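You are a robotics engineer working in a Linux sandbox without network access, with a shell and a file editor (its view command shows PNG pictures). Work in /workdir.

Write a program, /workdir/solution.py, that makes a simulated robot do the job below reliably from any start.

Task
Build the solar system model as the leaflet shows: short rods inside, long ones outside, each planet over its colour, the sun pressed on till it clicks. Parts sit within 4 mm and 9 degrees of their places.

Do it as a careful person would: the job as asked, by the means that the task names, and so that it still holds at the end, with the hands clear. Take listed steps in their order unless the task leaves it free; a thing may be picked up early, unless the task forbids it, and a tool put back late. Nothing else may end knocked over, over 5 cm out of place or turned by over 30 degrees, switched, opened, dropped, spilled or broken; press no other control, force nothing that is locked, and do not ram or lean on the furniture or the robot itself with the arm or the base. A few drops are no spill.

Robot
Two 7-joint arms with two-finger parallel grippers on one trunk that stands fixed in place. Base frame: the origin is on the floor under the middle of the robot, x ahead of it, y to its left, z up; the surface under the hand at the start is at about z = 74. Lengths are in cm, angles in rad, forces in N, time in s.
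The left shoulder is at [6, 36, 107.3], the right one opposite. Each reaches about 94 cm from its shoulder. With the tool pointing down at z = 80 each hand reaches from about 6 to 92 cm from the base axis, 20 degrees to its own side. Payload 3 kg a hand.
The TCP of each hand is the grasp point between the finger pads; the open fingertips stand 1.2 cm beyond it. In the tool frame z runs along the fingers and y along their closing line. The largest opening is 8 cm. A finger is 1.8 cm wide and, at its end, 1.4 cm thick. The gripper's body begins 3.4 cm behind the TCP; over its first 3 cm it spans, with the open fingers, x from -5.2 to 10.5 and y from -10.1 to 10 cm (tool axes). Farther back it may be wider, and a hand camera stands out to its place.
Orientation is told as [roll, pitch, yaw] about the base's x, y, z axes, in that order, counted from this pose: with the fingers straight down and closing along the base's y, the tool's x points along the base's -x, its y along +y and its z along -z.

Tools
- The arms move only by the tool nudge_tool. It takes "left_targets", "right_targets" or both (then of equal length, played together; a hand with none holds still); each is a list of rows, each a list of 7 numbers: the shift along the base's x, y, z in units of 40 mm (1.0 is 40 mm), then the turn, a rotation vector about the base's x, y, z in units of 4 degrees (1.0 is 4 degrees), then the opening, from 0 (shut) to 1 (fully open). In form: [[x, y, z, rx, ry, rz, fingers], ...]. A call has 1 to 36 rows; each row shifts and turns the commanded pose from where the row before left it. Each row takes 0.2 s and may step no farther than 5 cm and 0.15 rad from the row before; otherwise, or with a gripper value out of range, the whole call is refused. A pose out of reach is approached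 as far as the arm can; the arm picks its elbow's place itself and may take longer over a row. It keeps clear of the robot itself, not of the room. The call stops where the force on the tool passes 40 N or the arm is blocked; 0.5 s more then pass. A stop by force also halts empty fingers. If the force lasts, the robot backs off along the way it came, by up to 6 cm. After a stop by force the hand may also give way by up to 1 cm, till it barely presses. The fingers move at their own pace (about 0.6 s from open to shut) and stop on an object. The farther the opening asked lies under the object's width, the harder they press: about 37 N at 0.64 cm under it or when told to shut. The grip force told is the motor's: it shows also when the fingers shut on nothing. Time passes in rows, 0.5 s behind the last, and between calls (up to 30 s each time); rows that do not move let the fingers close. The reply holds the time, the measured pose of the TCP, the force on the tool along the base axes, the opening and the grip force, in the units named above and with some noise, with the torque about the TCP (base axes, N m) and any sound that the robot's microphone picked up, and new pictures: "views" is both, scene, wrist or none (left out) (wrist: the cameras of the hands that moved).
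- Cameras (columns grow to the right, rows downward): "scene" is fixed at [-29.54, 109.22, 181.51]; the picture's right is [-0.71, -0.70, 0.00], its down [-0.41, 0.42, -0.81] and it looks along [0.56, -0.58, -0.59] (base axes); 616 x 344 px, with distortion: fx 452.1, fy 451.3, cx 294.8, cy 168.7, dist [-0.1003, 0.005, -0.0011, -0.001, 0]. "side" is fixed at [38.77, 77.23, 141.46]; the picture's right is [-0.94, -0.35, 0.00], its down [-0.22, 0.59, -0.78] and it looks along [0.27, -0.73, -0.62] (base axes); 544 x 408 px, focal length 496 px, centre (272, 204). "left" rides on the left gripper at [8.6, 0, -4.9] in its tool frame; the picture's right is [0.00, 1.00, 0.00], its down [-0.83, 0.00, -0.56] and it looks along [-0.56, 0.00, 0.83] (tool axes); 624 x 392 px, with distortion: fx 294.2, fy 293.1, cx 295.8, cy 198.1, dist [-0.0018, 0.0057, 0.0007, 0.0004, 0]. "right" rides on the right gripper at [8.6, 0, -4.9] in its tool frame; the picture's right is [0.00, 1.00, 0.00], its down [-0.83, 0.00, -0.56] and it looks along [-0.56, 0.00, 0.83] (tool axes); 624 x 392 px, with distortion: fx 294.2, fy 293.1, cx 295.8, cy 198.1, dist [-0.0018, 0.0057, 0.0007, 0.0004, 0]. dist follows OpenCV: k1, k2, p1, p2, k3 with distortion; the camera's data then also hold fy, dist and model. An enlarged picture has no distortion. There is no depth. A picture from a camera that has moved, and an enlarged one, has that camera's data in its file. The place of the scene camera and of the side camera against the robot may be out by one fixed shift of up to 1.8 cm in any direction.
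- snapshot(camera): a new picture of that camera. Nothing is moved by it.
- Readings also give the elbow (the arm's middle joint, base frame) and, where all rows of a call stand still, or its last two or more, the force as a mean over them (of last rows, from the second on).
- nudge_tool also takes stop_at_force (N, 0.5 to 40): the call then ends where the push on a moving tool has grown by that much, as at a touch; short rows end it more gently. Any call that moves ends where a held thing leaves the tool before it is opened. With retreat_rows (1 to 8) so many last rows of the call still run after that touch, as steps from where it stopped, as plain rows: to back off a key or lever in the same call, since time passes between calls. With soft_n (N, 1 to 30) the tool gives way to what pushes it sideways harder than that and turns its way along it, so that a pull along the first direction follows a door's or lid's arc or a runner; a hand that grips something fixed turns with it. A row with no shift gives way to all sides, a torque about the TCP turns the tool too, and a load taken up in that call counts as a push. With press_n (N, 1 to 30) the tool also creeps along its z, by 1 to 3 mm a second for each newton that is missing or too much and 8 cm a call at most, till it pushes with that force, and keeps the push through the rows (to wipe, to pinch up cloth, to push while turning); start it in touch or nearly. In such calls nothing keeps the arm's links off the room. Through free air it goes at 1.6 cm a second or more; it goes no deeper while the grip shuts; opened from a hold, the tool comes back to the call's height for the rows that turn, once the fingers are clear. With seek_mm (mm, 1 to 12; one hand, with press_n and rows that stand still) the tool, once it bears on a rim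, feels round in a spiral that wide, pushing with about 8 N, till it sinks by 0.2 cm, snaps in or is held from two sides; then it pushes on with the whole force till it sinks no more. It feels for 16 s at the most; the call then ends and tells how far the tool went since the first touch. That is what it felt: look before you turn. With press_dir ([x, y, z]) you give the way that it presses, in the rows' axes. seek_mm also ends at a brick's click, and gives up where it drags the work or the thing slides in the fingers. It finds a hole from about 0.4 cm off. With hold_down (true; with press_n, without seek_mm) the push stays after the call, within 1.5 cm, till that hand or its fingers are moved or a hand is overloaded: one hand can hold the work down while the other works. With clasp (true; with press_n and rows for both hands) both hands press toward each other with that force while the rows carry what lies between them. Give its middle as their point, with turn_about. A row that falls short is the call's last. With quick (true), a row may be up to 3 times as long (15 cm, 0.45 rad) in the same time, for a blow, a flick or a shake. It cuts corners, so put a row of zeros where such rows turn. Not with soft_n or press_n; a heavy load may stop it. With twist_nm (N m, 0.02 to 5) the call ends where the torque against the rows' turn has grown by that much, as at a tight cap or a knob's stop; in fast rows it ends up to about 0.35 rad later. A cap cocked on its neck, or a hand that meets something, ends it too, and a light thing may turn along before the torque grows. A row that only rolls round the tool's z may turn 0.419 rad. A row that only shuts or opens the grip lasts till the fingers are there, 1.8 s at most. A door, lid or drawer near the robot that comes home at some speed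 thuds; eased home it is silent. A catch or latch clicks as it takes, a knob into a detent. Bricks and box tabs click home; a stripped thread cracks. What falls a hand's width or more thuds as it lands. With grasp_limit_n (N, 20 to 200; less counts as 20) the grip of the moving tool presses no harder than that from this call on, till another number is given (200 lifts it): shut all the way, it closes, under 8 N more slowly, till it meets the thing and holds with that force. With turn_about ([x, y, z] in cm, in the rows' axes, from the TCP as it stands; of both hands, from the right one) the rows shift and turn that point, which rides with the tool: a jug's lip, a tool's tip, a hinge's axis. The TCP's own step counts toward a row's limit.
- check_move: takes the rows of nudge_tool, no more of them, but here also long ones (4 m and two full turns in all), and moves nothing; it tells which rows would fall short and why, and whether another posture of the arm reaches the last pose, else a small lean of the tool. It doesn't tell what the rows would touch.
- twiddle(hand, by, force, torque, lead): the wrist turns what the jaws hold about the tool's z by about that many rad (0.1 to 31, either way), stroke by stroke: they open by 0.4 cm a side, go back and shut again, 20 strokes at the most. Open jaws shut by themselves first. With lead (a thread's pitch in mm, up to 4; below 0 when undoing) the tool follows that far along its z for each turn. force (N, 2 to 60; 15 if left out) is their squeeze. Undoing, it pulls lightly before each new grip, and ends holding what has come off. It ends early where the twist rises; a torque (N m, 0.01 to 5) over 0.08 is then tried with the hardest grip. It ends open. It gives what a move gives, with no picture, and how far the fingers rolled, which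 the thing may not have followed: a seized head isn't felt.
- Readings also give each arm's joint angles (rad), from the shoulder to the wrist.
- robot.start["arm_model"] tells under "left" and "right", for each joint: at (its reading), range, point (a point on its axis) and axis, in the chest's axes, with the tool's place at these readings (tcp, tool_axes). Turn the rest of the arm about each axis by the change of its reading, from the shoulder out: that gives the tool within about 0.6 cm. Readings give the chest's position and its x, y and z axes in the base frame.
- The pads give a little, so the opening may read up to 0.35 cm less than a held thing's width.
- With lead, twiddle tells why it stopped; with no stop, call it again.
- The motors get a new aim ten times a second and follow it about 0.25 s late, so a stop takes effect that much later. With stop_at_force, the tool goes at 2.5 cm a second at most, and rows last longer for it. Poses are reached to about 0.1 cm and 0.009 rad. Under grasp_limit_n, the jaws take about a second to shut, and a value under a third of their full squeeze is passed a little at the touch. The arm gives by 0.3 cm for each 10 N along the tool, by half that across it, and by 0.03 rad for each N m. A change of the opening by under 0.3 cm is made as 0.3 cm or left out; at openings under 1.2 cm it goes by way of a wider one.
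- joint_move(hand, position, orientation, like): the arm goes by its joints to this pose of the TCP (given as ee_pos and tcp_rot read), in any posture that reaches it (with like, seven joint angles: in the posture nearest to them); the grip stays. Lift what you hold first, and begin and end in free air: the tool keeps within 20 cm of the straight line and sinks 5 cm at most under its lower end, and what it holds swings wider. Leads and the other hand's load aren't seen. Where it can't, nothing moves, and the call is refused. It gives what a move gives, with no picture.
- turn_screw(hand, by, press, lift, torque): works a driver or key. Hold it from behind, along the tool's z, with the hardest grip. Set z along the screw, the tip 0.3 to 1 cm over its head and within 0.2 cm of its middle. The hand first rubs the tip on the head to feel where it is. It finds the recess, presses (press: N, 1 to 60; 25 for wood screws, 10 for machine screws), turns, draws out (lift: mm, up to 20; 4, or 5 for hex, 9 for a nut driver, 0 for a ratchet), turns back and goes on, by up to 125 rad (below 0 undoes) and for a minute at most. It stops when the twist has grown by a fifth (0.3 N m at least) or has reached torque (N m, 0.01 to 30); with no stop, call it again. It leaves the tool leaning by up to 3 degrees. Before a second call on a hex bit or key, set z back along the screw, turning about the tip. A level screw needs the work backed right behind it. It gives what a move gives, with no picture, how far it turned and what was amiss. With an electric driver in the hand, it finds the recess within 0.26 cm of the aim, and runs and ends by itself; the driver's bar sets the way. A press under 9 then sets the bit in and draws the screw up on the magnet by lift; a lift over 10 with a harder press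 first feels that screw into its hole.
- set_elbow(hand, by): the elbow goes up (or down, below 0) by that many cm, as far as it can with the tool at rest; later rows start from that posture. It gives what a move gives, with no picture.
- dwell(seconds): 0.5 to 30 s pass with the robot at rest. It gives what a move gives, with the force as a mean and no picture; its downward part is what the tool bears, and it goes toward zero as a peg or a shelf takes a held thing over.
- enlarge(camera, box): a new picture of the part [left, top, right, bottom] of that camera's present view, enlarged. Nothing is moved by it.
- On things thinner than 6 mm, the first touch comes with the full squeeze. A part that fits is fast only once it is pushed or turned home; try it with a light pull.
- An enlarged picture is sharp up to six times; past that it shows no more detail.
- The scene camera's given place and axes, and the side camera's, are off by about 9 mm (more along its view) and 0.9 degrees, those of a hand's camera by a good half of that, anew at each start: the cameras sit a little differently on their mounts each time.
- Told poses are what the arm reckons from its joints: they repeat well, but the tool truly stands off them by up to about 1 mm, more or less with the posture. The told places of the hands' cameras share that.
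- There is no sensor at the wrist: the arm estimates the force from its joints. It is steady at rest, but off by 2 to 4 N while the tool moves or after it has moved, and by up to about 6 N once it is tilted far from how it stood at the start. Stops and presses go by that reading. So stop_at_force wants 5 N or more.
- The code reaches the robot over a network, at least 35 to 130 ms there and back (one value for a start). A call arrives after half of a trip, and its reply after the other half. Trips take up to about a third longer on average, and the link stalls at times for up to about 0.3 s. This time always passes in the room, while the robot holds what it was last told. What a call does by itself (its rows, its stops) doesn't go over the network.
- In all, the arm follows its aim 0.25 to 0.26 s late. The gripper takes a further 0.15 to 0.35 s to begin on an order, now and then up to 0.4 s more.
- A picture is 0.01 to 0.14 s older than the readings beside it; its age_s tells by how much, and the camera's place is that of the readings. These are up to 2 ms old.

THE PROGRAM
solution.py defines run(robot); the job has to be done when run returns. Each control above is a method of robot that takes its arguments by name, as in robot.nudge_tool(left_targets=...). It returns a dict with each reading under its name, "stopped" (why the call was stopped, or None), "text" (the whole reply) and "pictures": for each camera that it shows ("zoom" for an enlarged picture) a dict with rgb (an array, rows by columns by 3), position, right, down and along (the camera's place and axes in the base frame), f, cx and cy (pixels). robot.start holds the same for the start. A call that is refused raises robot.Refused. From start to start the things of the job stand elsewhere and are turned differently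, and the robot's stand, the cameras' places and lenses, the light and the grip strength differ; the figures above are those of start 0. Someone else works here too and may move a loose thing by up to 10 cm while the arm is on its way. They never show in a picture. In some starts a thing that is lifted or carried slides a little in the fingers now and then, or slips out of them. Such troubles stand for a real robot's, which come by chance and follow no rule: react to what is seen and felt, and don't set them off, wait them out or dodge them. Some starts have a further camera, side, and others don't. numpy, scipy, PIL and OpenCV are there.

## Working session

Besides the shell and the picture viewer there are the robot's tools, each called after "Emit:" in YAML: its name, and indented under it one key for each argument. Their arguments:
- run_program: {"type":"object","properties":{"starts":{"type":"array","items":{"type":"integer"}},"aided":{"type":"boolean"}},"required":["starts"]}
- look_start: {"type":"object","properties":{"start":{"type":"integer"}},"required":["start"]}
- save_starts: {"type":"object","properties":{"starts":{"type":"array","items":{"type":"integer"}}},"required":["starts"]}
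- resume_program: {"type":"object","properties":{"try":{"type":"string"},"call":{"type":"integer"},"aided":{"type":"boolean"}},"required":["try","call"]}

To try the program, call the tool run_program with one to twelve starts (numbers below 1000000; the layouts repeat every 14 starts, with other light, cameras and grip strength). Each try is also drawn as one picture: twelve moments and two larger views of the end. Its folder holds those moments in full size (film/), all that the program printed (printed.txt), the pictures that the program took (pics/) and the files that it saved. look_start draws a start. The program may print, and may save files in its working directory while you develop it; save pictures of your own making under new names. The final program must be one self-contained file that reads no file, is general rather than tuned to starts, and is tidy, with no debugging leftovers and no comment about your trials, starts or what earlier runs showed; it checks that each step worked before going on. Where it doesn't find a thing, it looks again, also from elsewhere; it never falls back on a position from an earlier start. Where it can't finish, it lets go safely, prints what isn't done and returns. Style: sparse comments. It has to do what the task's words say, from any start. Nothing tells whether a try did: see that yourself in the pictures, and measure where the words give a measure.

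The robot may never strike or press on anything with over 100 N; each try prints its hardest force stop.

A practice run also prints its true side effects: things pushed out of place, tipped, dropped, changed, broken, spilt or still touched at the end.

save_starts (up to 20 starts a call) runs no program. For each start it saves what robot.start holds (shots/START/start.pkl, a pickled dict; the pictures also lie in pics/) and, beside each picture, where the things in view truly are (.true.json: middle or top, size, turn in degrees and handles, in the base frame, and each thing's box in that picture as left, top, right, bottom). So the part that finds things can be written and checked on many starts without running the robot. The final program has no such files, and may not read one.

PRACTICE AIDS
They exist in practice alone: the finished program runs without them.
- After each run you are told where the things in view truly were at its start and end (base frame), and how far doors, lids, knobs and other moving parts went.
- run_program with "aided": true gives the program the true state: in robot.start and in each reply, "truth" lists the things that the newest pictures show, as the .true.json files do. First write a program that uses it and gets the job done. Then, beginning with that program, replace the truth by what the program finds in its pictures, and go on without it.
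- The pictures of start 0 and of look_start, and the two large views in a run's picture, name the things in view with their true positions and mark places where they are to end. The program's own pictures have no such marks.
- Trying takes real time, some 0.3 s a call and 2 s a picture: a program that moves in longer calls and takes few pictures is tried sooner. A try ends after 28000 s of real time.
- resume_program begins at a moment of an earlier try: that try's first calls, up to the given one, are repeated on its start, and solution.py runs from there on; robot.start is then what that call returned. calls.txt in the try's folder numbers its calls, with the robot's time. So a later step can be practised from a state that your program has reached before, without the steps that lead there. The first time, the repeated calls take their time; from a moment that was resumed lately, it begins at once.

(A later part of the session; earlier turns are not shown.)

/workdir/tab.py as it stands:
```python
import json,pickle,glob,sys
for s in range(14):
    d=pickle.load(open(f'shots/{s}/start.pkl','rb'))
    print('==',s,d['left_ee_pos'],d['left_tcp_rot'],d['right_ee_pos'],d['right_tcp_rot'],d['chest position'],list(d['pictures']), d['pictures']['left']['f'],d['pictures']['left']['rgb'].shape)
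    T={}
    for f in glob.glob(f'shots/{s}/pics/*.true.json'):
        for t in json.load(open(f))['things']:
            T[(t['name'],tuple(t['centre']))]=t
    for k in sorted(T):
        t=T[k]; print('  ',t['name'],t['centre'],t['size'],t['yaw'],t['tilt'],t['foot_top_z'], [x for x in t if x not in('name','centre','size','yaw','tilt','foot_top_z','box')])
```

```bash
cd /workdir; python3 tab.py | grep -v " rod " | sed -n '70,200p'
python3 - <<'E'
from PIL import Image
import glob
for cam in ['side']:
  for k,rg in enumerate([range(0,6),range(6,12)]):
    W=Image.new('RGB',(544*3,408*2))
    for i,s in enumerate(rg):
        W.paste(Image.open(f'/workdir/shots/{s}/pics/000_{cam}.png'),(544*(i%3),408*(i//3)))
    W.save(f'/tmp/{cam}{k}.png')
E
```

```text
   striped brown planet [73.6, -19.2, 77.1] [5.2, 5.2, 5.0] -157.0 0 [74.6, 79.6] []
   teal planet [85.5, -20.0, 76.4] [3.7, 3.7, 3.5] -90.0 0 [74.6, 78.1] []
   yellow planet [72.6, 19.2, 75.9] [2.9, 2.9, 2.7] 70.0 0 [74.6, 77.3] []
== 8 [62.35, 25.33, 103.89] [0.0, 0.0, 0.0] [59.17, -28.15, 101.14] [0.0, 0.0, 0.0] [-0.01, 0.0, 107.29] ['scene', 'right', 'left', 'side'] 294.2 (392, 624, 3)
   blue and green planet [63.1, 31.5, 76.1] [3.2, 3.2, 3.0] -85.0 0 [74.6, 77.6] []
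   grey planet [59.5, 25.5, 75.0] [2.2, 2.2, 1.9] -71.0 0 [74.0, 75.9] []
   model base [78.5, -4.0, 79.2] [30.0, 30.0, 9.3] -90.0 0 [74.6, 83.9] []
   red planet [58.9, 15.5, 75.1] [2.5, 2.5, 2.3] -163.0 0 [74.0, 76.3] []
   ringed planet [72.3, -48.4, 75.9] [5.8, 5.5, 3.8] 16.0 0 [74.0, 77.8] []
   striped brown planet [77.0, -25.0, 77.1] [5.2, 5.2, 5.0] -90.0 0 [74.6, 79.6] []
   teal planet [85.5, -25.0, 76.4] [3.7, 3.7, 3.5] -90.0 0 [74.6, 78.1] []
   yellow planet [76.1, 31.9, 75.9] [2.9, 2.9, 2.7] -96.0 0 [74.6, 77.3] []
== 9 [50.42, 11.45, 105.47] [0.0, 0.0, 0.0] [50.77, -26.2, 105.82] [0.0, 0.0, 0.0] [-0.01, 0.0, 107.3] ['scene', 'right', 'left', 'side'] 294.2 (392, 624, 3)
   blue and green planet [58.6, 19.1, 75.5] [3.2, 3.2, 3.0] -172.0 0 [74.0, 77.0] []
   grey planet [63.7, 10.0, 75.6] [2.2, 2.2, 1.9] -90.0 0 [74.6, 76.5] []
   model base [78.5, -9.0, 79.2] [30.0, 30.0, 9.3] -90.0 0 [74.6, 83.9] []
   red planet [74.2, 19.8, 75.7] [2.5, 2.5, 2.3] 28.0 0 [74.6, 76.9] []
   ringed planet [59.5, -49.1, 75.9] [5.8, 5.5, 3.8] 138.0 0 [74.0, 77.8] []
   striped brown planet [76.4, -35.4, 77.1] [5.2, 5.2, 5.0] -126.0 0 [74.6, 79.6] []
   teal planet [85.5, -30.0, 76.4] [3.7, 3.7, 3.5] -90.0 0 [74.6, 78.1] []
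   yellow planet [64.4, 22.7, 75.9] [2.9, 2.9, 2.7] 155.0 0 [74.6, 77.3] []
== 10 [32.95, 68.19, 99.2] [-0.002, 0.0, 0.002] [63.09, -18.43, 107.94] [0.0, 0.0, 0.0] [0.01, 0.01, 107.3] ['scene', 'right', 'left', 'side'] 294.2 (392, 624, 3)
   blue and green planet [73.3, 42.6, 76.1] [3.2, 3.2, 3.0] 179.0 0 [74.6, 77.6] []
   grey planet [59.3, 28.9, 75.0] [2.2, 2.2, 1.9] 177.0 0 [74.0, 75.9] []
   model base [78.5, 11.0, 79.2] [30.0, 30.0, 9.3] -90.0 0 [74.6, 83.9] []
   red planet [62.7, 41.6, 75.7] [2.5, 2.5, 2.3] 173.0 0 [74.6, 76.9] []
   ringed planet [76.5, -37.3, 75.9] [5.8, 5.5, 3.8] 77.0 0 [74.0, 77.8] []
   striped brown planet [62.9, -23.1, 77.1] [5.2, 5.2, 5.0] -35.0 0 [74.6, 79.6] []
   teal planet [84.5, -12.0, 76.4] [3.7, 3.7, 3.5] 87.0 0 [74.6, 78.1] []
   yellow planet [57.4, 40.4, 75.3] [2.9, 2.9, 2.7] 23.0 0 [74.0, 76.7] []
== 11 [31.03, 69.72, 100.99] [-0.002, -0.002, 0.0] [64.38, -11.9, 104.88] [0.0, 0.0, 0.0] [0.01, 0.0, 107.31] ['scene', 'right', 'left', 'side'] 294.2 (392, 624, 3)
   blue and green planet [80.0, 35.7, 76.1] [3.2, 3.2, 3.0] -168.0 0 [74.6, 77.6] []
   grey planet [58.9, 38.3, 75.0] [2.2, 2.2, 1.9] -178.0 180 [74.0, 75.9] []
   model base [78.5, 11.0, 79.2] [30.0, 30.0, 9.3] -90.0 0 [74.6, 83.9] []
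   red planet [75.6, 47.6, 75.7] [2.5, 2.5, 2.3] -71.0 0 [74.6, 76.9] []
   ringed planet [79.9, -29.3, 76.5] [5.8, 5.5, 3.8] -74.0 0 [74.6, 78.4] []
   striped brown planet [77.1, -14.0, 77.1] [5.2, 5.2, 5.0] -21.0 0 [74.6, 79.6] []
   teal planet [85.5, -10.0, 76.4] [3.7, 3.7, 3.5] -90.0 0 [74.6, 78.1] []
   yellow planet [58.3, 48.9, 75.3] [2.9, 2.9, 2.7] -33.0 0 [74.0, 76.7] []
== 12 [61.8, 18.49, 103.14] [0.0, 0.0, 0.0] [54.08, -32.77, 106.54] [0.0, 0.0, 0.0] [0.0, 0.0, 107.3] ['scene', 'right', 'left', 'side'] 294.2 (392, 624, 3)
   blue and green planet [77.0, 12.2, 76.1] [3.2, 3.2, 3.0] -150.0 0 [74.6, 77.6] []
   grey planet [86.6, 27.8, 75.6] [2.2, 2.2, 1.9] 111.0 0 [74.6, 76.5] []
   model base [78.5, -9.0, 79.2] [30.0, 30.0, 9.3] -90.0 0 [74.6, 83.9] []
   red planet [58.6, 9.3, 75.1] [2.5, 2.5, 2.3] -42.0 0 [74.0, 76.3] []
   ringed planet [85.2, -52.6, 75.9] [5.8, 5.5, 3.8] -85.0 0 [74.0, 77.8] []
   striped brown planet [62.7, -32.6, 77.1] [5.2, 5.2, 5.0] -174.0 0 [74.6, 79.6] []
   teal planet [83.6, -29.0, 76.4] [3.7, 3.7, 3.5] -26.0 0 [74.6, 78.1] []
   yellow planet [76.4, 19.0, 75.9] [2.9, 2.9, 2.7] -6.0 0 [74.6, 77.3] []
== 13 [50.28, 11.47, 104.53] [0.0, 0.0, 0.0] [53.41, -31.61, 100.22] [0.002, 0.002, 0.0] [0.01, 0.01, 107.31] ['scene', 'right', 'left', 'side'] 294.2 (392, 624, 3)
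   blue and green planet [56.9, 6.9, 75.5] [3.2, 3.2, 3.0] 43.0 0 [74.0, 77.0] []
   grey planet [86.5, 8.2, 75.6] [2.2, 2.2, 1.9] -112.0 0 [74.6, 76.5] []
   model base [79.4, -10.5, 79.2] [30.0, 30.0, 9.3] -90.0 0 [74.6, 83.9] []
   red planet [78.3, 21.8, 75.7] [2.5, 2.5, 2.3] -99.0 0 [74.6, 76.9] []
   ringed planet [60.7, -51.4, 76.0] [5.8, 5.5, 3.8] -104.0 29 [72.5, 79.4] []
   striped brown planet [75.2, -32.4, 77.1] [5.2, 5.2, 5.0] 168.0 0 [74.6, 79.6] []
   teal planet [86.4, -31.5, 76.4] [3.7, 3.7, 3.5] -90.0 0 [74.6, 78.1] []
   yellow planet [73.3, 18.0, 75.9] [2.9, 2.9, 2.7] 89.0 0 [74.6, 77.3] []
```

View /tmp/side0.png

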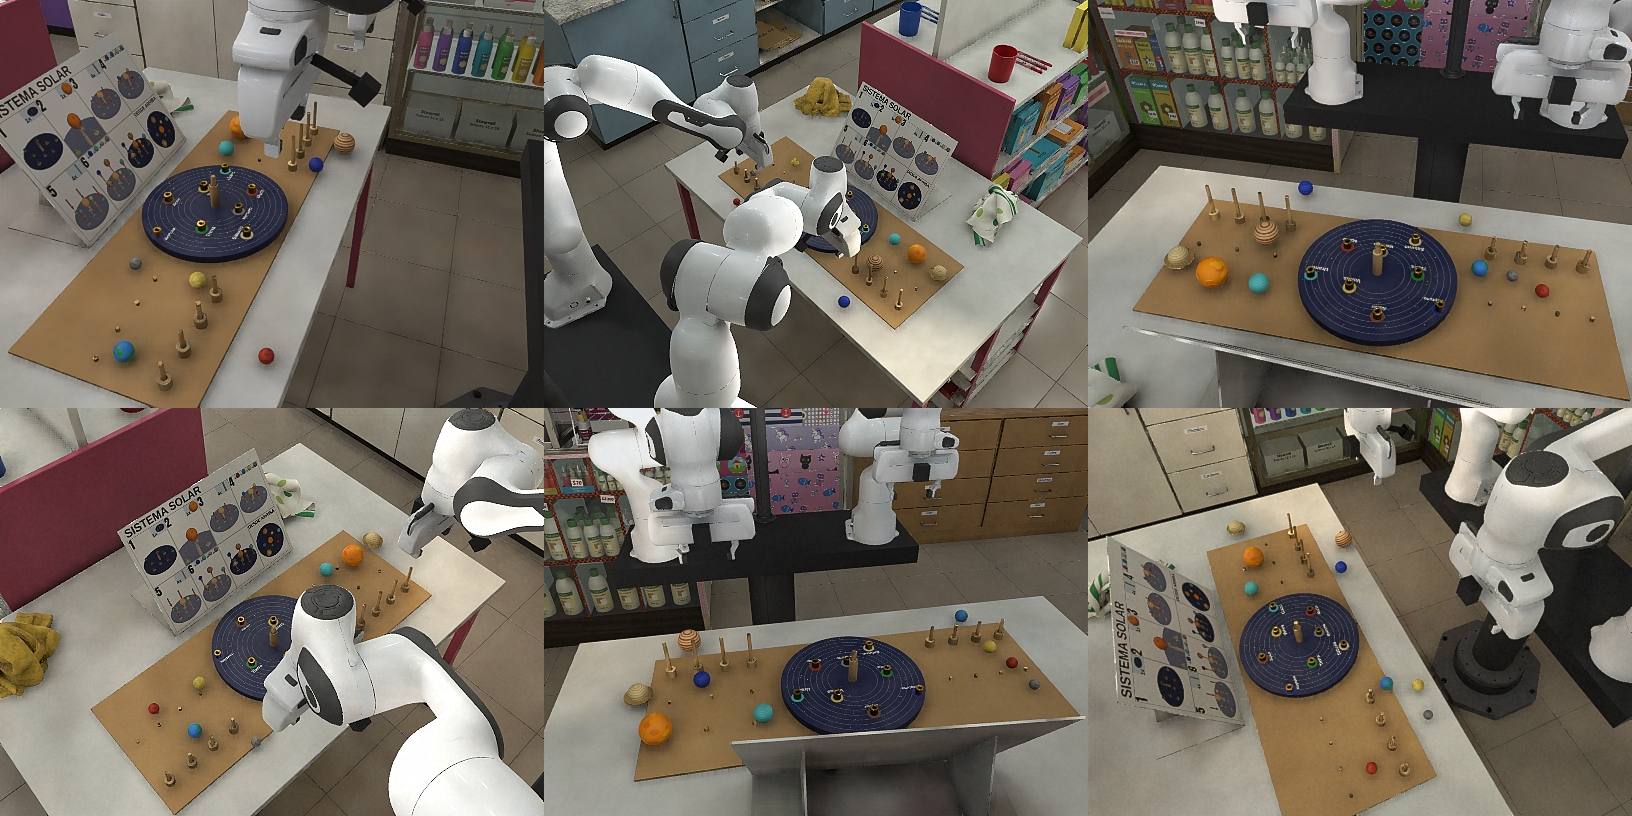

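```bash
cd /workdir; cat > lib0.py <<'E'
import numpy as np, pickle, cv2
from scipy.spatial.transform import Rotation as Rot
R0=np.diag([-1.,1,-1])
def rpy2R(r): return Rot.from_euler('xyz',r).as_matrix()@R0
class B:
    def __init__(s,robot):
        s.r=robot; s.last=dict(robot.start); s.g={'left':1.,'right':1.}; s.n=0
    def upd(s,o):
        for k,v in o.items(): s.last[k]=v
        return o
    def pose(s,h): return np.array(s.last[h+'_ee_pos']),rpy2R(s.last[h+'_tcp_rot'])
    def rows(s,h,p,R,g,step=3.,rs=.12):
        p0,Ra=s.pose(h)
        d=np.array(p)-p0; w=Rot.from_matrix(R@Ra.T).as_rotvec()
        n=int(max(1,np.ceil(np.linalg.norm(d)/step),np.ceil(np.linalg.norm(w)/rs)))
        return [list(d/n/4)+list(np.degrees(w)/n/4)+[g] for _ in range(n)]
    def go(s,h,p,rpy=None,g=None,R=None,step=3.,**kw):
        if g is not None: s.g[h]=g
        if R is None: R=rpy2R(rpy) if rpy is not None else s.pose(h)[1]
        rows=s.rows(h,p,R,s.g[h],step)
        while rows:
            o=s.upd(s.r.nudge_tool(**{h+'_targets':rows[:36]},**kw)); rows=rows[36:]
            if o['stopped']: print('STOP',o['stopped']); break
        print(h,'go',np.round(p,2),'->',o[h+'_ee_pos'],o[h+'_tcp_rot'],o[h+'_wrist_force'],o[h+'_gripper_width'],o['time_s'])
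        return o
    def snap(s,c,name,box=None):
        o=s.r.snapshot(camera=c) if box is None else s.r.enlarge(camera=c,box=box)
        p=o['pictures'][c if box is None else 'zoom']
        p=dict(p); p['state']={k:v for k,v in s.last.items() if k.startswith(('left','right'))}; p['truth']=o.get('truth')
        pickle.dump(p,open(name+'.pkl','wb')); cv2.imwrite(name+'.png',p['rgb'][:,:,::-1])
        return p
E
cat lib0.py > solution.py; cat >> solution.py <<'E'
def run(robot):
    b=B(robot)
    print(robot.start.get('truth'))
    o=b.go('left',[70,6,100],[0,-.35,0]); print(o['text']); print(o.keys())
    b.snap('left','a_leaf')
    p=b.snap('left','a_leafz',[130,180,470,392]); print({k:v for k,v in p.items() if k not in('rgb','state','truth')},p['rgb'].shape)
    b.go('left',[74,6,100],[0,0,0])
    b.snap('left','a_base')
    b.go('left',[78,6,102],[0,.4,0])
    b.snap('left','a_base2')
    b.go('left',[66,30,88],[0,0,0])
    b.snap('left','a_rods')
    b.go('right',[78,-22,92],[0,0,0])
    b.snap('right','a_big')
E
```

```text
(no output)
```

Emit:
run_program:
  starts: [0]
  aided: true

```text
start 0: the program ran to its end; ended at 12 s after 11 calls; force stops 0; side effects: none; picture: runs/002_start0/film.png
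truly, at the start (base frame, cm): model base middle [78.5, 6.0, 79.2], turned -90.0 degrees; short rod middle [68.5, 44.5, 77.3], turned -90.0 degrees; grey planet middle [85.5, 25.4, 75.6], turned -20.0 degrees; short rod middle [68.5, 38.7, 77.3], turned -90.0 degrees; yellow planet middle [72.8, 25.4, 75.9], turned 97.0 degrees; short rod middle [68.5, 32.9, 77.3], turned -90.0 degrees; blue and green planet middle [76.6, 42.5, 76.1], turned 91.0 degrees; short rod middle [68.5, 27.1, 77.3], turned -90.0 degrees; red planet middle [56.2, 35.1, 75.1], turned 43.0 degrees; long rod middle [68.5, -14.5, 79.1], turned -90.0 degrees; striped brown planet middle [59.3, -26.7, 76.5], turned -116.0 degrees; long rod middle [68.5, -20.3, 79.1], turned -90.0 degrees; ringed planet middle [84.3, -33.5, 76.5], turned 36.0 degrees; long rod middle [68.5, -26.1, 79.1], turned -90.0 degrees; teal planet middle [85.5, -15.0, 76.4], turned -90.0 degrees; long rod middle [68.5, -31.9, 79.1], turned -90.0 degrees
truly, at the end (base frame, cm): model base middle [78.5, 6.0, 79.2], turned -90.0 degrees; short rod middle [68.5, 44.5, 77.3], turned -90.0 degrees; grey planet middle [85.5, 25.4, 75.6], turned -20.0 degrees; short rod middle [68.5, 38.7, 77.3], turned -90.0 degrees; yellow planet middle [72.8, 25.4, 75.9], turned 97.0 degrees; short rod middle [68.5, 32.9, 77.3], turned -90.0 degrees; blue and green planet middle [76.6, 42.5, 76.1], turned 91.0 degrees; short rod middle [68.5, 27.1, 77.3], turned -90.0 degrees; red planet middle [56.2, 35.1, 75.1], turned 43.0 degrees; long rod middle [68.5, -14.5, 79.1], turned -90.0 degrees; striped brown planet middle [59.3, -26.7, 76.5], turned -116.0 degrees; long rod middle [68.5, -20.3, 79.1], turned -90.0 degrees; ringed planet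 middle [84.3, -33.5, 76.5], turned 36.0 degrees; long rod middle [68.5, -26.1, 79.1], turned -90.0 degrees; teal planet middle [85.5, -15.0, 76.4], turned -90.0 degrees; long rod middle [68.5, -31.9, 79.1], turned -90.0 degrees
, 'yaw': -90.0, 'tilt': 0, 'foot_top_z': [74.6, 83.6]}, {'name': 'ringed planet', 'centre': [84.3, -33.5, 76.5], 'size': [5.8, 5.5, 3.8], 'yaw': 36.0, 'tilt': 0, 'foot_top_z': [74.6, 78.4]}, {'name': 'long rod', 'centre': [68.5, -26.1, 79.1], 'size': [0.8, 0.8, 9.0], 'yaw': -90.0, 'tilt': 0, 'foot_top_z': [74.6, 83.6]}, {'name': 'teal planet', 'centre': [85.5, -15.0, 76.4], 'size': [3.7, 3.7, 3.5], 'yaw': -90.0, 'tilt': 0, 'foot_top_z': [74.6, 78.1]}, {'name': 'long rod', 'centre': [68.5, -31.9, 79.1], 'size': [0.8, 0.8, 9.0], 'yaw': -90.0, 'tilt': 0, 'foot_top_z': [74.6, 83.6]}]
left go [ 70   6 100] -> [69.98, 6.06, 100.0] [0.0, -0.351, 0.003] [1.0, 0.1, -0.4] 8.0 3.2
time_s: 3.2
left_ee_pos: [69.98, 6.06, 100.0]
left_tcp_rot: [0.0, -0.351, 0.003]
left_wrist_force: [1.0, 0.1, -0.4]
left_torque: [-0.12, -0.03, -0.04]
left_gripper_width: 8.0
left_grasp_force: 0.0
left_joint angles: [0.319, 0.414, 0.152, 1.789, -0.353, 0.654, 0.702]
left_elbow: [24.79, 28.5, 133.01]
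right_ee_pos: [57.22, -24.99, 104.33]
right_tcp_rot: [0.0, 0.0, 0.004]
right_wrist_force: [0.5, -0.5, 0.6]
right_torque: [0.05, 0.02, 0.01]
right_gripper_width: 8.0
right_grasp_force: 0.0
right_joint angles: [0.127, -0.042, 0.084, 2.194, 0.003, 0.99, 0.206]
right_elbow: [12.82, -34.38, 139.2]
left joints allow a turn about the tool's z of: [4.712, -2.094]
chest position: [0.01, -0.02, 107.3]
chest axes: [[1.0, 0.0, 0.0], [0.0, 1.0, 0.0], [0.0, 0.0, 1.0]]
dict_keys(['stopped', 'text', 'time_s', 'left_ee_pos', 'left_tcp_rot', 'left_wrist_force', 'left_torque', 'left_gripper_width', 'left_grasp_force', 'left_joint angles', 'left_elbow', 'right_ee_pos', 'right_tcp_rot', 'right_wrist_force', 'right_torque', 'right_gripper_width', 'right_grasp_force', 'right_joint angles', 'right_elbow', "left joints allow a turn about the tool's z of", 'chest position', 'chest axes', 'truth', 'pictures'])
{'position': array([ 60.23,   5.93, 101.6 ]), 'right': array([-0.0046,  1.    , -0.0012]), 'down': array([0.5842, 0.0037, 0.8116]), 'along': array([ 0.8116,  0.003 , -0.5842]), 'f': 537.6, 'cx': 304.5, 'cy': 33.2, 'age_s': 0.128} (388, 624, 3)
left go [ 74   6 100] -> [74.01, 5.91, 100.0] [0.001, -0.002, -0.004] [-0.4, 0.3, -0.4] 8.0 5.3
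left go [ 78   6 102] -> [75.63, 6.0, 100.77] [-0.005, 0.169, -0.004] [0.4, -0.1, 1.1] 8.0 6.5
left go [66 30 88] -> [66.02, 30.03, 88.06] [0.0, -0.005, -0.004] [0.6, -0.8, -0.3] 8.0 9.5
right go [ 78 -22  92] -> [78.01, -22.03, 92.06] [0.0, 0.002, 0.003] [-0.5, -0.4, 1.4] 8.0 11.9
```

```bash
cd /workdir; ls runs/002_start0 runs/002_start0/*/; cat runs/002_start0/calls.txt | cut -c1-200; cd runs/002_start0; python3 -c "
from PIL import Image
W=Image.new('RGB',(624*2,392*3))
for i,n in enumerate(['a_leaf','a_leafz','a_base','a_base2','a_rods','a_big']): W.paste(Image.open(n+'.png'),(624*(i%2),392*(i//2)))
W.save('/tmp/m.png')"
```

```text
runs/002_start0:
a_base.pkl
a_base.png
a_base2.pkl
a_base2.png
a_big.pkl
a_big.png
a_leaf.pkl
a_leaf.png
a_leafz.pkl
a_leafz.png
a_rods.pkl
a_rods.png
calls.txt
film
film.png
pics
printed.txt
solution.py

runs/002_start0/film/:
00_0s.png
01_0s.png
02_5s.png
03_5s.png
04_5s.png
05_5s.png
06_12s.png
07_12s.png
08_12s.png
09_12s.png
10_12s.png
11_12s.png

runs/002_start0/pics/:
000_left.json
000_left.png
000_right.json
000_right.png
000_scene.json
000_scene.png
000_side.json
000_side.png
002_left.json
002_left.png
003_zoom.json
003_zoom.png
006_left.json
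006_left.png
008_left.json
008_left.png
010_left.json
010_left.png
013_right.json
013_right.png
1 3.2 s nudge_tool
2 3.3 s snapshot
3 3.3 s enlarge
4 5.3 s nudge_tool
5 5.3 s snapshot
6 6.5 s nudge_tool
7 6.6 s snapshot
8 9.5 s nudge_tool
9 9.5 s snapshot
10 11.9 s nudge_tool
11 11.9 s snapshot
```

View /tmp/m.png

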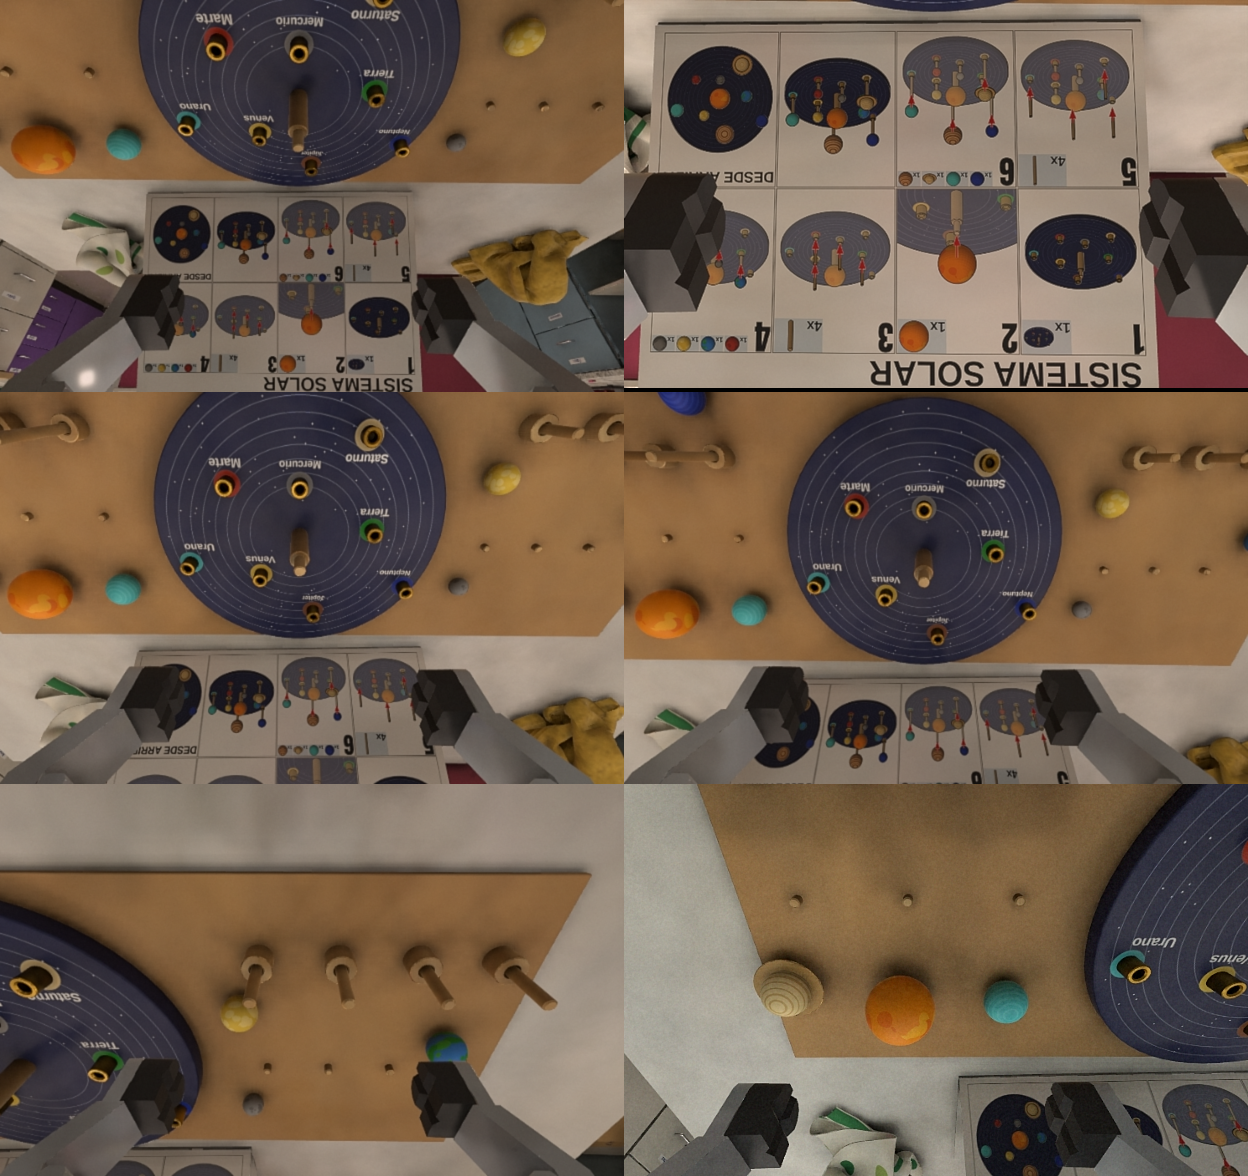

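```bash
cd /workdir; cat lib0.py > solution.py; cat >> solution.py <<'E'
def run(robot):
    b=B(robot)
    o=b.go('left',[74,6,100],[0,-.6,0])
    b.snap('left','a0')
    b.snap('left','a1',[150,100,300,194])
    b.snap('left','a2',[290,100,440,194])
    b.snap('left','a3',[150,190,300,284])
    b.snap('left','a4',[290,190,440,284])
    b.go('left',[72,6,90],[0,-.4,0])
    b.snap('left','a5')
    b.snap('left','a6',[220,150,380,300])
    b.snap('left','a7',[220,20,380,120])
E
cat > mont.py <<'E'
import sys
from PIL import Image
d=sys.argv[1]; cols=int(sys.argv[2]); names=sys.argv[3:]
ims=[Image.open(f'{d}/{n}.png' if not n.endswith('.png') else n) for n in names]
w=max(i.size[0] for i in ims);h=max(i.size[1] for i in ims)
W=Image.new('RGB',(w*cols,h*((len(ims)+cols-1)//cols)))
for i,m in enumerate(ims): W.paste(m,(w*(i%cols),h*(i//cols)))
W.save('/tmp/m.png')
E
```

```text
(no output)
```

Emit:
run_program:
  starts: [0]

```text
start 0: the program ran to its end; ended at 4 s after 10 calls; force stops 0; side effects: none; picture: runs/003_start0/film.png
truly, at the start (base frame, cm): model base middle [78.5, 6.0, 79.2], turned -90.0 degrees; short rod middle [68.5, 44.5, 77.3], turned -90.0 degrees; grey planet middle [85.5, 25.4, 75.6], turned -20.0 degrees; short rod middle [68.5, 38.7, 77.3], turned -90.0 degrees; yellow planet middle [72.8, 25.4, 75.9], turned 97.0 degrees; short rod middle [68.5, 32.9, 77.3], turned -90.0 degrees; blue and green planet middle [76.6, 42.5, 76.1], turned 91.0 degrees; short rod middle [68.5, 27.1, 77.3], turned -90.0 degrees; red planet middle [56.2, 35.1, 75.1], turned 43.0 degrees; long rod middle [68.5, -14.5, 79.1], turned -90.0 degrees; striped brown planet middle [59.3, -26.7, 76.5], turned -116.0 degrees; long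 rod middle [68.5, -20.3, 79.1], turned -90.0 degrees; ringed planet middle [84.3, -33.5, 76.5], turned 36.0 degrees; long rod middle [68.5, -26.1, 79.1], turned -90.0 degrees; teal planet middle [85.5, -15.0, 76.4], turned -90.0 degrees; long rod middle [68.5, -31.9, 79.1], turned -90.0 degrees
truly, at the end (base frame, cm): model base middle [78.5, 6.0, 79.2], turned -90.0 degrees; short rod middle [68.5, 44.5, 77.3], turned -90.0 degrees; grey planet middle [85.5, 25.4, 75.6], turned -20.0 degrees; short rod middle [68.5, 38.7, 77.3], turned -90.0 degrees; yellow planet middle [72.8, 25.4, 75.9], turned 97.0 degrees; short rod middle [68.5, 32.9, 77.3], turned -90.0 degrees; blue and green planet middle [76.6, 42.5, 76.1], turned 91.0 degrees; short rod middle [68.5, 27.1, 77.3], turned -90.0 degrees; red planet middle [56.2, 35.1, 75.1], turned 43.0 degrees; long rod middle [68.5, -14.5, 79.1], turned -90.0 degrees; striped brown planet middle [59.3, -26.7, 76.5], turned -116.0 degrees; long rod middle [68.5, -20.3, 79.1], turned -90.0 degrees; ringed planet middle [84.3, -33.5, 76.5], turned 36.0 degrees; long rod middle [68.5, -26.1, 79.1], turned -90.0 degrees; teal planet middle [85.5, -15.0, 76.4], turned -90.0 degrees; long rod middle [68.5, -31.9, 79.1], turned -90.0 degrees
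left go [ 74   6 100] -> [73.94, 6.0, 100.0] [0.0, -0.599, 0.0] [0.3, 1.4, -0.7] 8.0 2.4
left go [72  6 90] -> [72.08, 5.97, 90.03] [0.001, -0.403, 0.0] [0.4, 0.8, 0.3] 8.0 4.0
```

Emit:
save_starts:
  starts: [14,15,19,20,21,25,27,1000,5003,77777,123456,999999]

```text
shots/14: start.pkl, pics/000_scene.true.json, pics/000_right.true.json, pics/000_left.true.json, pics/000_side.true.json
shots/15: start.pkl, pics/000_scene.true.json, pics/000_right.true.json, pics/000_left.true.json, pics/000_side.true.json
shots/19: start.pkl, pics/000_scene.true.json, pics/000_right.true.json, pics/000_left.true.json, pics/000_side.true.json
shots/20: start.pkl, pics/000_scene.true.json, pics/000_right.true.json, pics/000_left.true.json, pics/000_side.true.json
shots/21: start.pkl, pics/000_scene.true.json, pics/000_right.true.json, pics/000_left.true.json, pics/000_side.true.json
shots/25: start.pkl, pics/000_scene.true.json, pics/000_right.true.json, pics/000_left.true.json, pics/000_side.true.json
shots/27: start.pkl, pics/000_scene.true.json, pics/000_right.true.json, pics/000_left.true.json, pics/000_side.true.json
shots/1000: start.pkl, pics/000_scene.true.json, pics/000_right.true.json, pics/000_left.true.json, pics/000_side.true.json
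shots/5003: start.pkl, pics/000_scene.true.json, pics/000_right.true.json, pics/000_left.true.json, pics/000_side.true.json
shots/77777: start.pkl, pics/000_scene.true.json, pics/000_right.true.json, pics/000_left.true.json, pics/000_side.true.json
shots/123456: start.pkl, pics/000_scene.true.json, pics/000_right.true.json, pics/000_left.true.json, pics/000_side.true.json
shots/999999: start.pkl, pics/000_scene.true.json, pics/000_right.true.json, pics/000_left.true.json, pics/000_side.true.json
```

```bash
cd /workdir; python3 mont.py runs/003_start0 2 a0 a1 a2 a3 a4 a5 a6 a7; python3 - <<'E'
import json,pickle,glob,sys
for s in [0,14,1,15,5,19,6,20,1000,5003,77777,123456,999999]:
    d=pickle.load(open(f'shots/{s}/start.pkl','rb'))
    T=json.load(open(f'shots/{s}/pics/000_scene.true.json'))['things']
    print(s,s%14,d['left_ee_pos'],d['right_ee_pos'],d['chest position'],list(d['pictures']),d['pictures']['left']['f'],[(t['name'][:6],t['centre'],t['tilt']) for t in T if t['name'][:3] in('mod','str')])
E
```

```text
0 0 [57.33, 24.73, 109.28] [57.22, -25.0, 104.33] [0.01, -0.02, 107.3] ['scene', 'right', 'left', 'side'] 294.2 [('model ', [78.5, 6.0, 79.2], 0), ('stripe', [59.3, -26.7, 76.5], 0)]
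14 0 [61.3, 29.67, 108.2] [59.88, -18.48, 102.69] [-0.0, -0.02, 107.3] ['scene', 'right', 'left', 'side'] 294.2 [('model ', [78.5, 6.0, 79.2], 0), ('stripe', [59.3, -26.7, 76.5], 0)]
1 1 [61.52, 25.28, 98.84] [56.2, -14.55, 99.21] [0.0, 0.01, 107.3] ['scene', 'right', 'left', 'side'] 294.2 [('model ', [78.5, 6.0, 79.2], 0), ('stripe', [73.7, -17.5, 77.1], 0)]
15 1 [58.6, 22.09, 100.21] [55.36, -24.41, 107.04] [0.01, 0.01, 107.32] ['scene', 'right', 'left', 'side'] 294.2 [('model ', [78.5, 6.0, 79.2], 0), ('stripe', [73.7, -17.5, 77.1], 0)]
5 5 [49.18, 25.41, 105.24] [51.01, -19.5, 105.56] [-0.01, 0.0, 107.31] ['scene', 'right', 'left', 'side'] 294.2 [('model ', [78.5, 1.0, 79.2], 0), ('stripe', [55.0, -27.8, 76.5], 148)]
19 5 [53.07, 22.57, 101.25] [61.75, -30.9, 99.97] [0.01, -0.01, 107.3] ['scene', 'right', 'left', 'side'] 294.2 [('model ', [78.5, 1.0, 79.2], 0), ('stripe', [55.0, -27.7, 76.5], 148)]
6 6 [62.0, 21.48, 101.6] [57.05, -24.05, 102.68] [-0.0, -0.01, 107.3] ['scene', 'right', 'left', 'side'] 294.2 [('model ', [78.5, -4.0, 79.2], 0), ('stripe', [54.3, -26.0, 76.5], 148)]
20 6 [55.33, 15.7, 100.35] [58.34, -34.98, 109.32] [-0.0, 0.01, 107.3] ['scene', 'right', 'left', 'side'] 294.2 [('model ', [78.5, -4.0, 79.2], 0), ('stripe', [54.3, -26.0, 76.5], 148)]
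1000 6 [55.51, 17.05, 108.15] [58.96, -36.98, 99.04] [0.0, 0.02, 107.3] ['scene', 'right', 'left', 'side'] 294.2 [('model ', [78.5, -4.0, 79.2], 0), ('stripe', [54.3, -26.0, 76.5], 148)]
5003 5 [62.66, 27.94, 100.5] [47.07, -23.98, 105.78] [-0.01, -0.01, 107.28] ['scene', 'right', 'left', 'side'] 294.2 [('model ', [78.5, 1.0, 79.2], 0), ('stripe', [55.0, -27.7, 76.5], 148)]
77777 7 [61.39, 30.2, 106.33] [51.13, -17.45, 99.57] [0.01, -0.01, 107.29] ['scene', 'right', 'left', 'side'] 294.2 [('model ', [78.5, 1.0, 79.2], 0), ('stripe', [73.6, -19.2, 77.1], 0)]
123456 4 [45.62, 27.84, 104.96] [65.41, -20.98, 99.46] [-0.0, 0.0, 107.28] ['scene', 'right', 'left', 'side'] 294.2 [('model ', [78.5, 11.0, 79.2], 0), ('stripe', [59.1, -23.4, 76.5], 0)]
999999 7 [63.87, 28.45, 105.44] [60.11, -20.71, 100.18] [0.0, 0.0, 107.31] ['scene', 'right', 'left', 'side'] 294.2 [('model ', [78.5, 1.0, 79.2], 0), ('stripe', [73.6, -19.2, 77.1], 0)]
```

View /tmp/m.png

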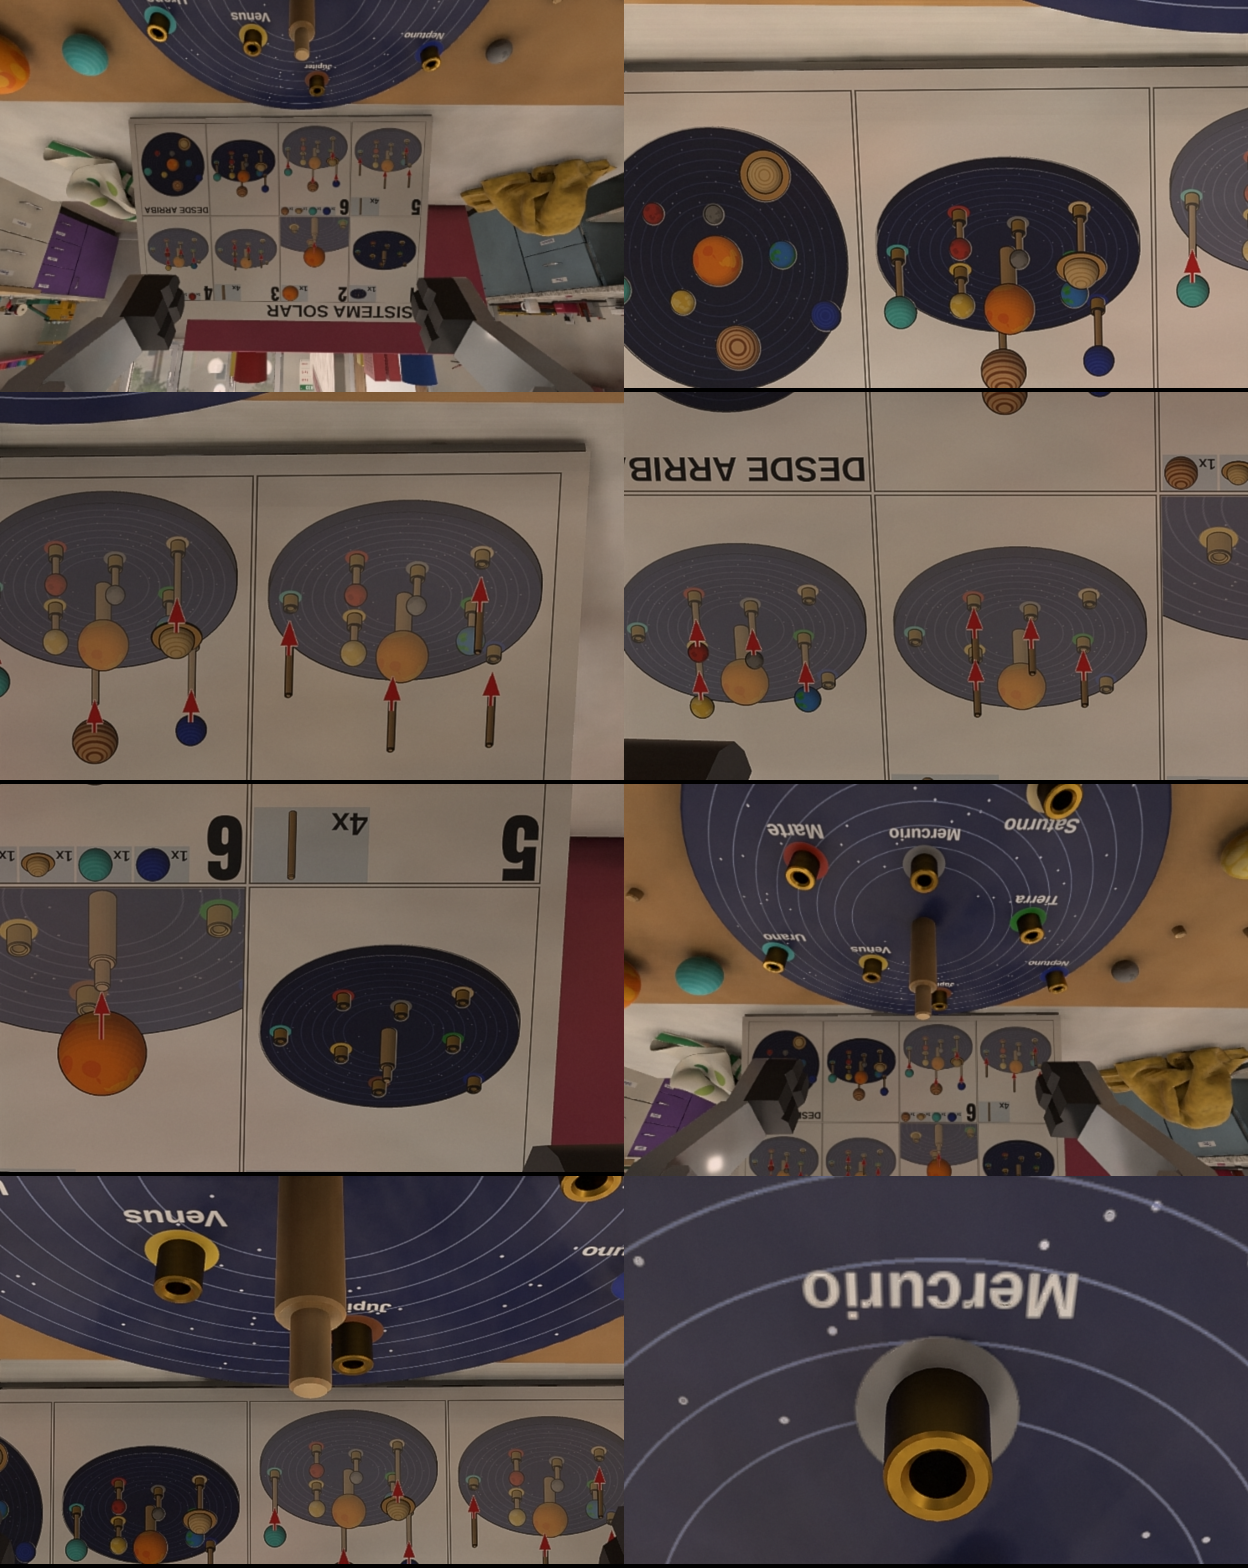

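```bash
cd /workdir; cat lib0.py > solution.py; cat >> solution.py <<'E'
def run(robot):
    b=B(robot)
    b.go('right',[57,-14,98],[0,0,0])
    b.go('left',[52,16,108],[0,0,np.pi/2*0])
    o=robot.check_move(left_targets=b.rows('left',[57,20,104],rpy2R([0,-.9,-np.pi/2]),1,step=50,rs=5)); print(o['text'])
    b.go('left',[57,20,104],[0,-.9,-np.pi/2])
    b.snap('left','a0')
    b.go('right',[57,-14,98],[0,0,np.pi/2])
    b.snap('left','a1')
    b.snap('right','a2',[80,250,240,392])
    b.go('right',[57,-14,98],[0,0,np.pi/2],g=0.1)
    robot.dwell(seconds=1)
    b.snap('right','a3',[200,250,400,392])
    b.go('right',[55,-27.8,88],[0,0,0],g=1)
    b.go('right',[53,-27.8,84],[0,0,0],g=1)
    p=b.snap('right','a4')
    b.snap('right','a5',[215,120,375,280])
E
```

```text
(no output)
```

Emit:
run_program:
  starts: [5]

```text
start 5: the program ran to its end; ended at 17 s after 15 calls; force stops 0; side effects: none; picture: runs/005_start5/film.png
truly, at the start (base frame, cm): model base middle [78.5, 1.0, 79.2], turned -90.0 degrees; short rod middle [68.5, 39.5, 77.3], turned -90.0 degrees; grey planet middle [57.9, 30.7, 75.0], turned 91.0 degrees; short rod middle [68.5, 33.7, 77.3], turned -90.0 degrees; yellow planet middle [56.7, 23.4, 75.3], turned -143.0 degrees; short rod middle [68.5, 27.9, 77.3], turned -90.0 degrees; blue and green planet middle [63.5, 20.4, 76.1], turned 101.0 degrees; short rod middle [68.5, 22.1, 77.3], turned -90.0 degrees; red planet middle [74.6, 36.4, 75.7], turned 11.0 degrees; long rod middle [68.5, -19.5, 79.1], turned -90.0 degrees; striped brown planet middle [55.0, -27.8, 76.5], turned -108.0 degrees; long rod middle [68.5, -25.3, 79.1], turned -90.0 degrees; ringed planet middle [83.8, -46.6, 75.9], turned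 -14.0 degrees; long rod middle [68.5, -31.1, 79.1], turned -90.0 degrees; teal planet middle [85.5, -20.0, 76.4], turned -90.0 degrees; long rod middle [68.5, -36.9, 79.1], turned -90.0 degrees
truly, at the end (base frame, cm): model base middle [78.5, 1.0, 79.2], turned -90.0 degrees; short rod middle [68.5, 39.5, 77.3], turned -90.0 degrees; grey planet middle [57.9, 30.7, 75.0], turned 91.0 degrees; short rod middle [68.5, 33.7, 77.3], turned -90.0 degrees; yellow planet middle [56.7, 23.4, 75.3], turned -143.0 degrees; short rod middle [68.5, 27.9, 77.3], turned -90.0 degrees; blue and green planet middle [63.5, 20.4, 76.1], turned 101.0 degrees; short rod middle [68.5, 22.1, 77.3], turned -90.0 degrees; red planet middle [74.6, 36.4, 75.7], turned 11.0 degrees; long rod middle [68.5, -19.5, 79.1], turned -90.0 degrees; striped brown planet middle [55.0, -27.8, 76.5], turned -108.0 degrees; long rod middle [68.5, -25.3, 79.1], turned -90.0 degrees; ringed planet middle [83.8, -46.6, 75.9], turned -14.0 degrees; long rod middle [68.5, -31.1, 79.1], turned -90.0 degrees; teal planet middle [85.5, -20.0, 76.4], turned -90.0 degrees; long rod middle [68.5, -36.9, 79.1], turned -90.0 degrees
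right go [ 57 -14  98] -> [57.03, -13.99, 98.04] [-0.001, 0.002, 0.0] [0.0, 0.4, 1.1] 8.0 1.4
left go [ 52  16 108] -> [52.02, 16.05, 108.05] [0.003, 0.004, 0.002] [0.7, -1.0, -0.1] 8.0 2.7
every row is in reach
left go [ 57  20 104] -> [57.0, 19.91, 103.93] [0.0, -0.904, -1.576] [-3.7, -3.0, 1.2] 8.0 6.4
right go [ 57 -14  98] -> [57.03, -13.98, 98.0] [0.002, 0.002, 1.576] [-0.7, 0.9, 0.5] 8.0 9.8
right go [ 57 -14  98] -> [56.97, -14.01, 97.97] [-0.003, -0.002, 1.567] [-1.3, 0.8, 0.2] 0.81 11.2
right go [ 55.  -27.8  88. ] -> [55.01, -27.87, 88.05] [0.002, -0.002, 0.0] [-0.5, 1.7, 0.9] 7.94 16.2
right go [ 53.  -27.8  84. ] -> [52.99, -27.81, 84.03] [0.002, -0.002, 0.002] [-0.4, 0.8, -0.1] 7.94 17.1
```

```bash
cd /workdir; python3 mont.py runs/005_start5 2 a0 a1 a2 a3 a4 a5
```

```text
(no output)
```

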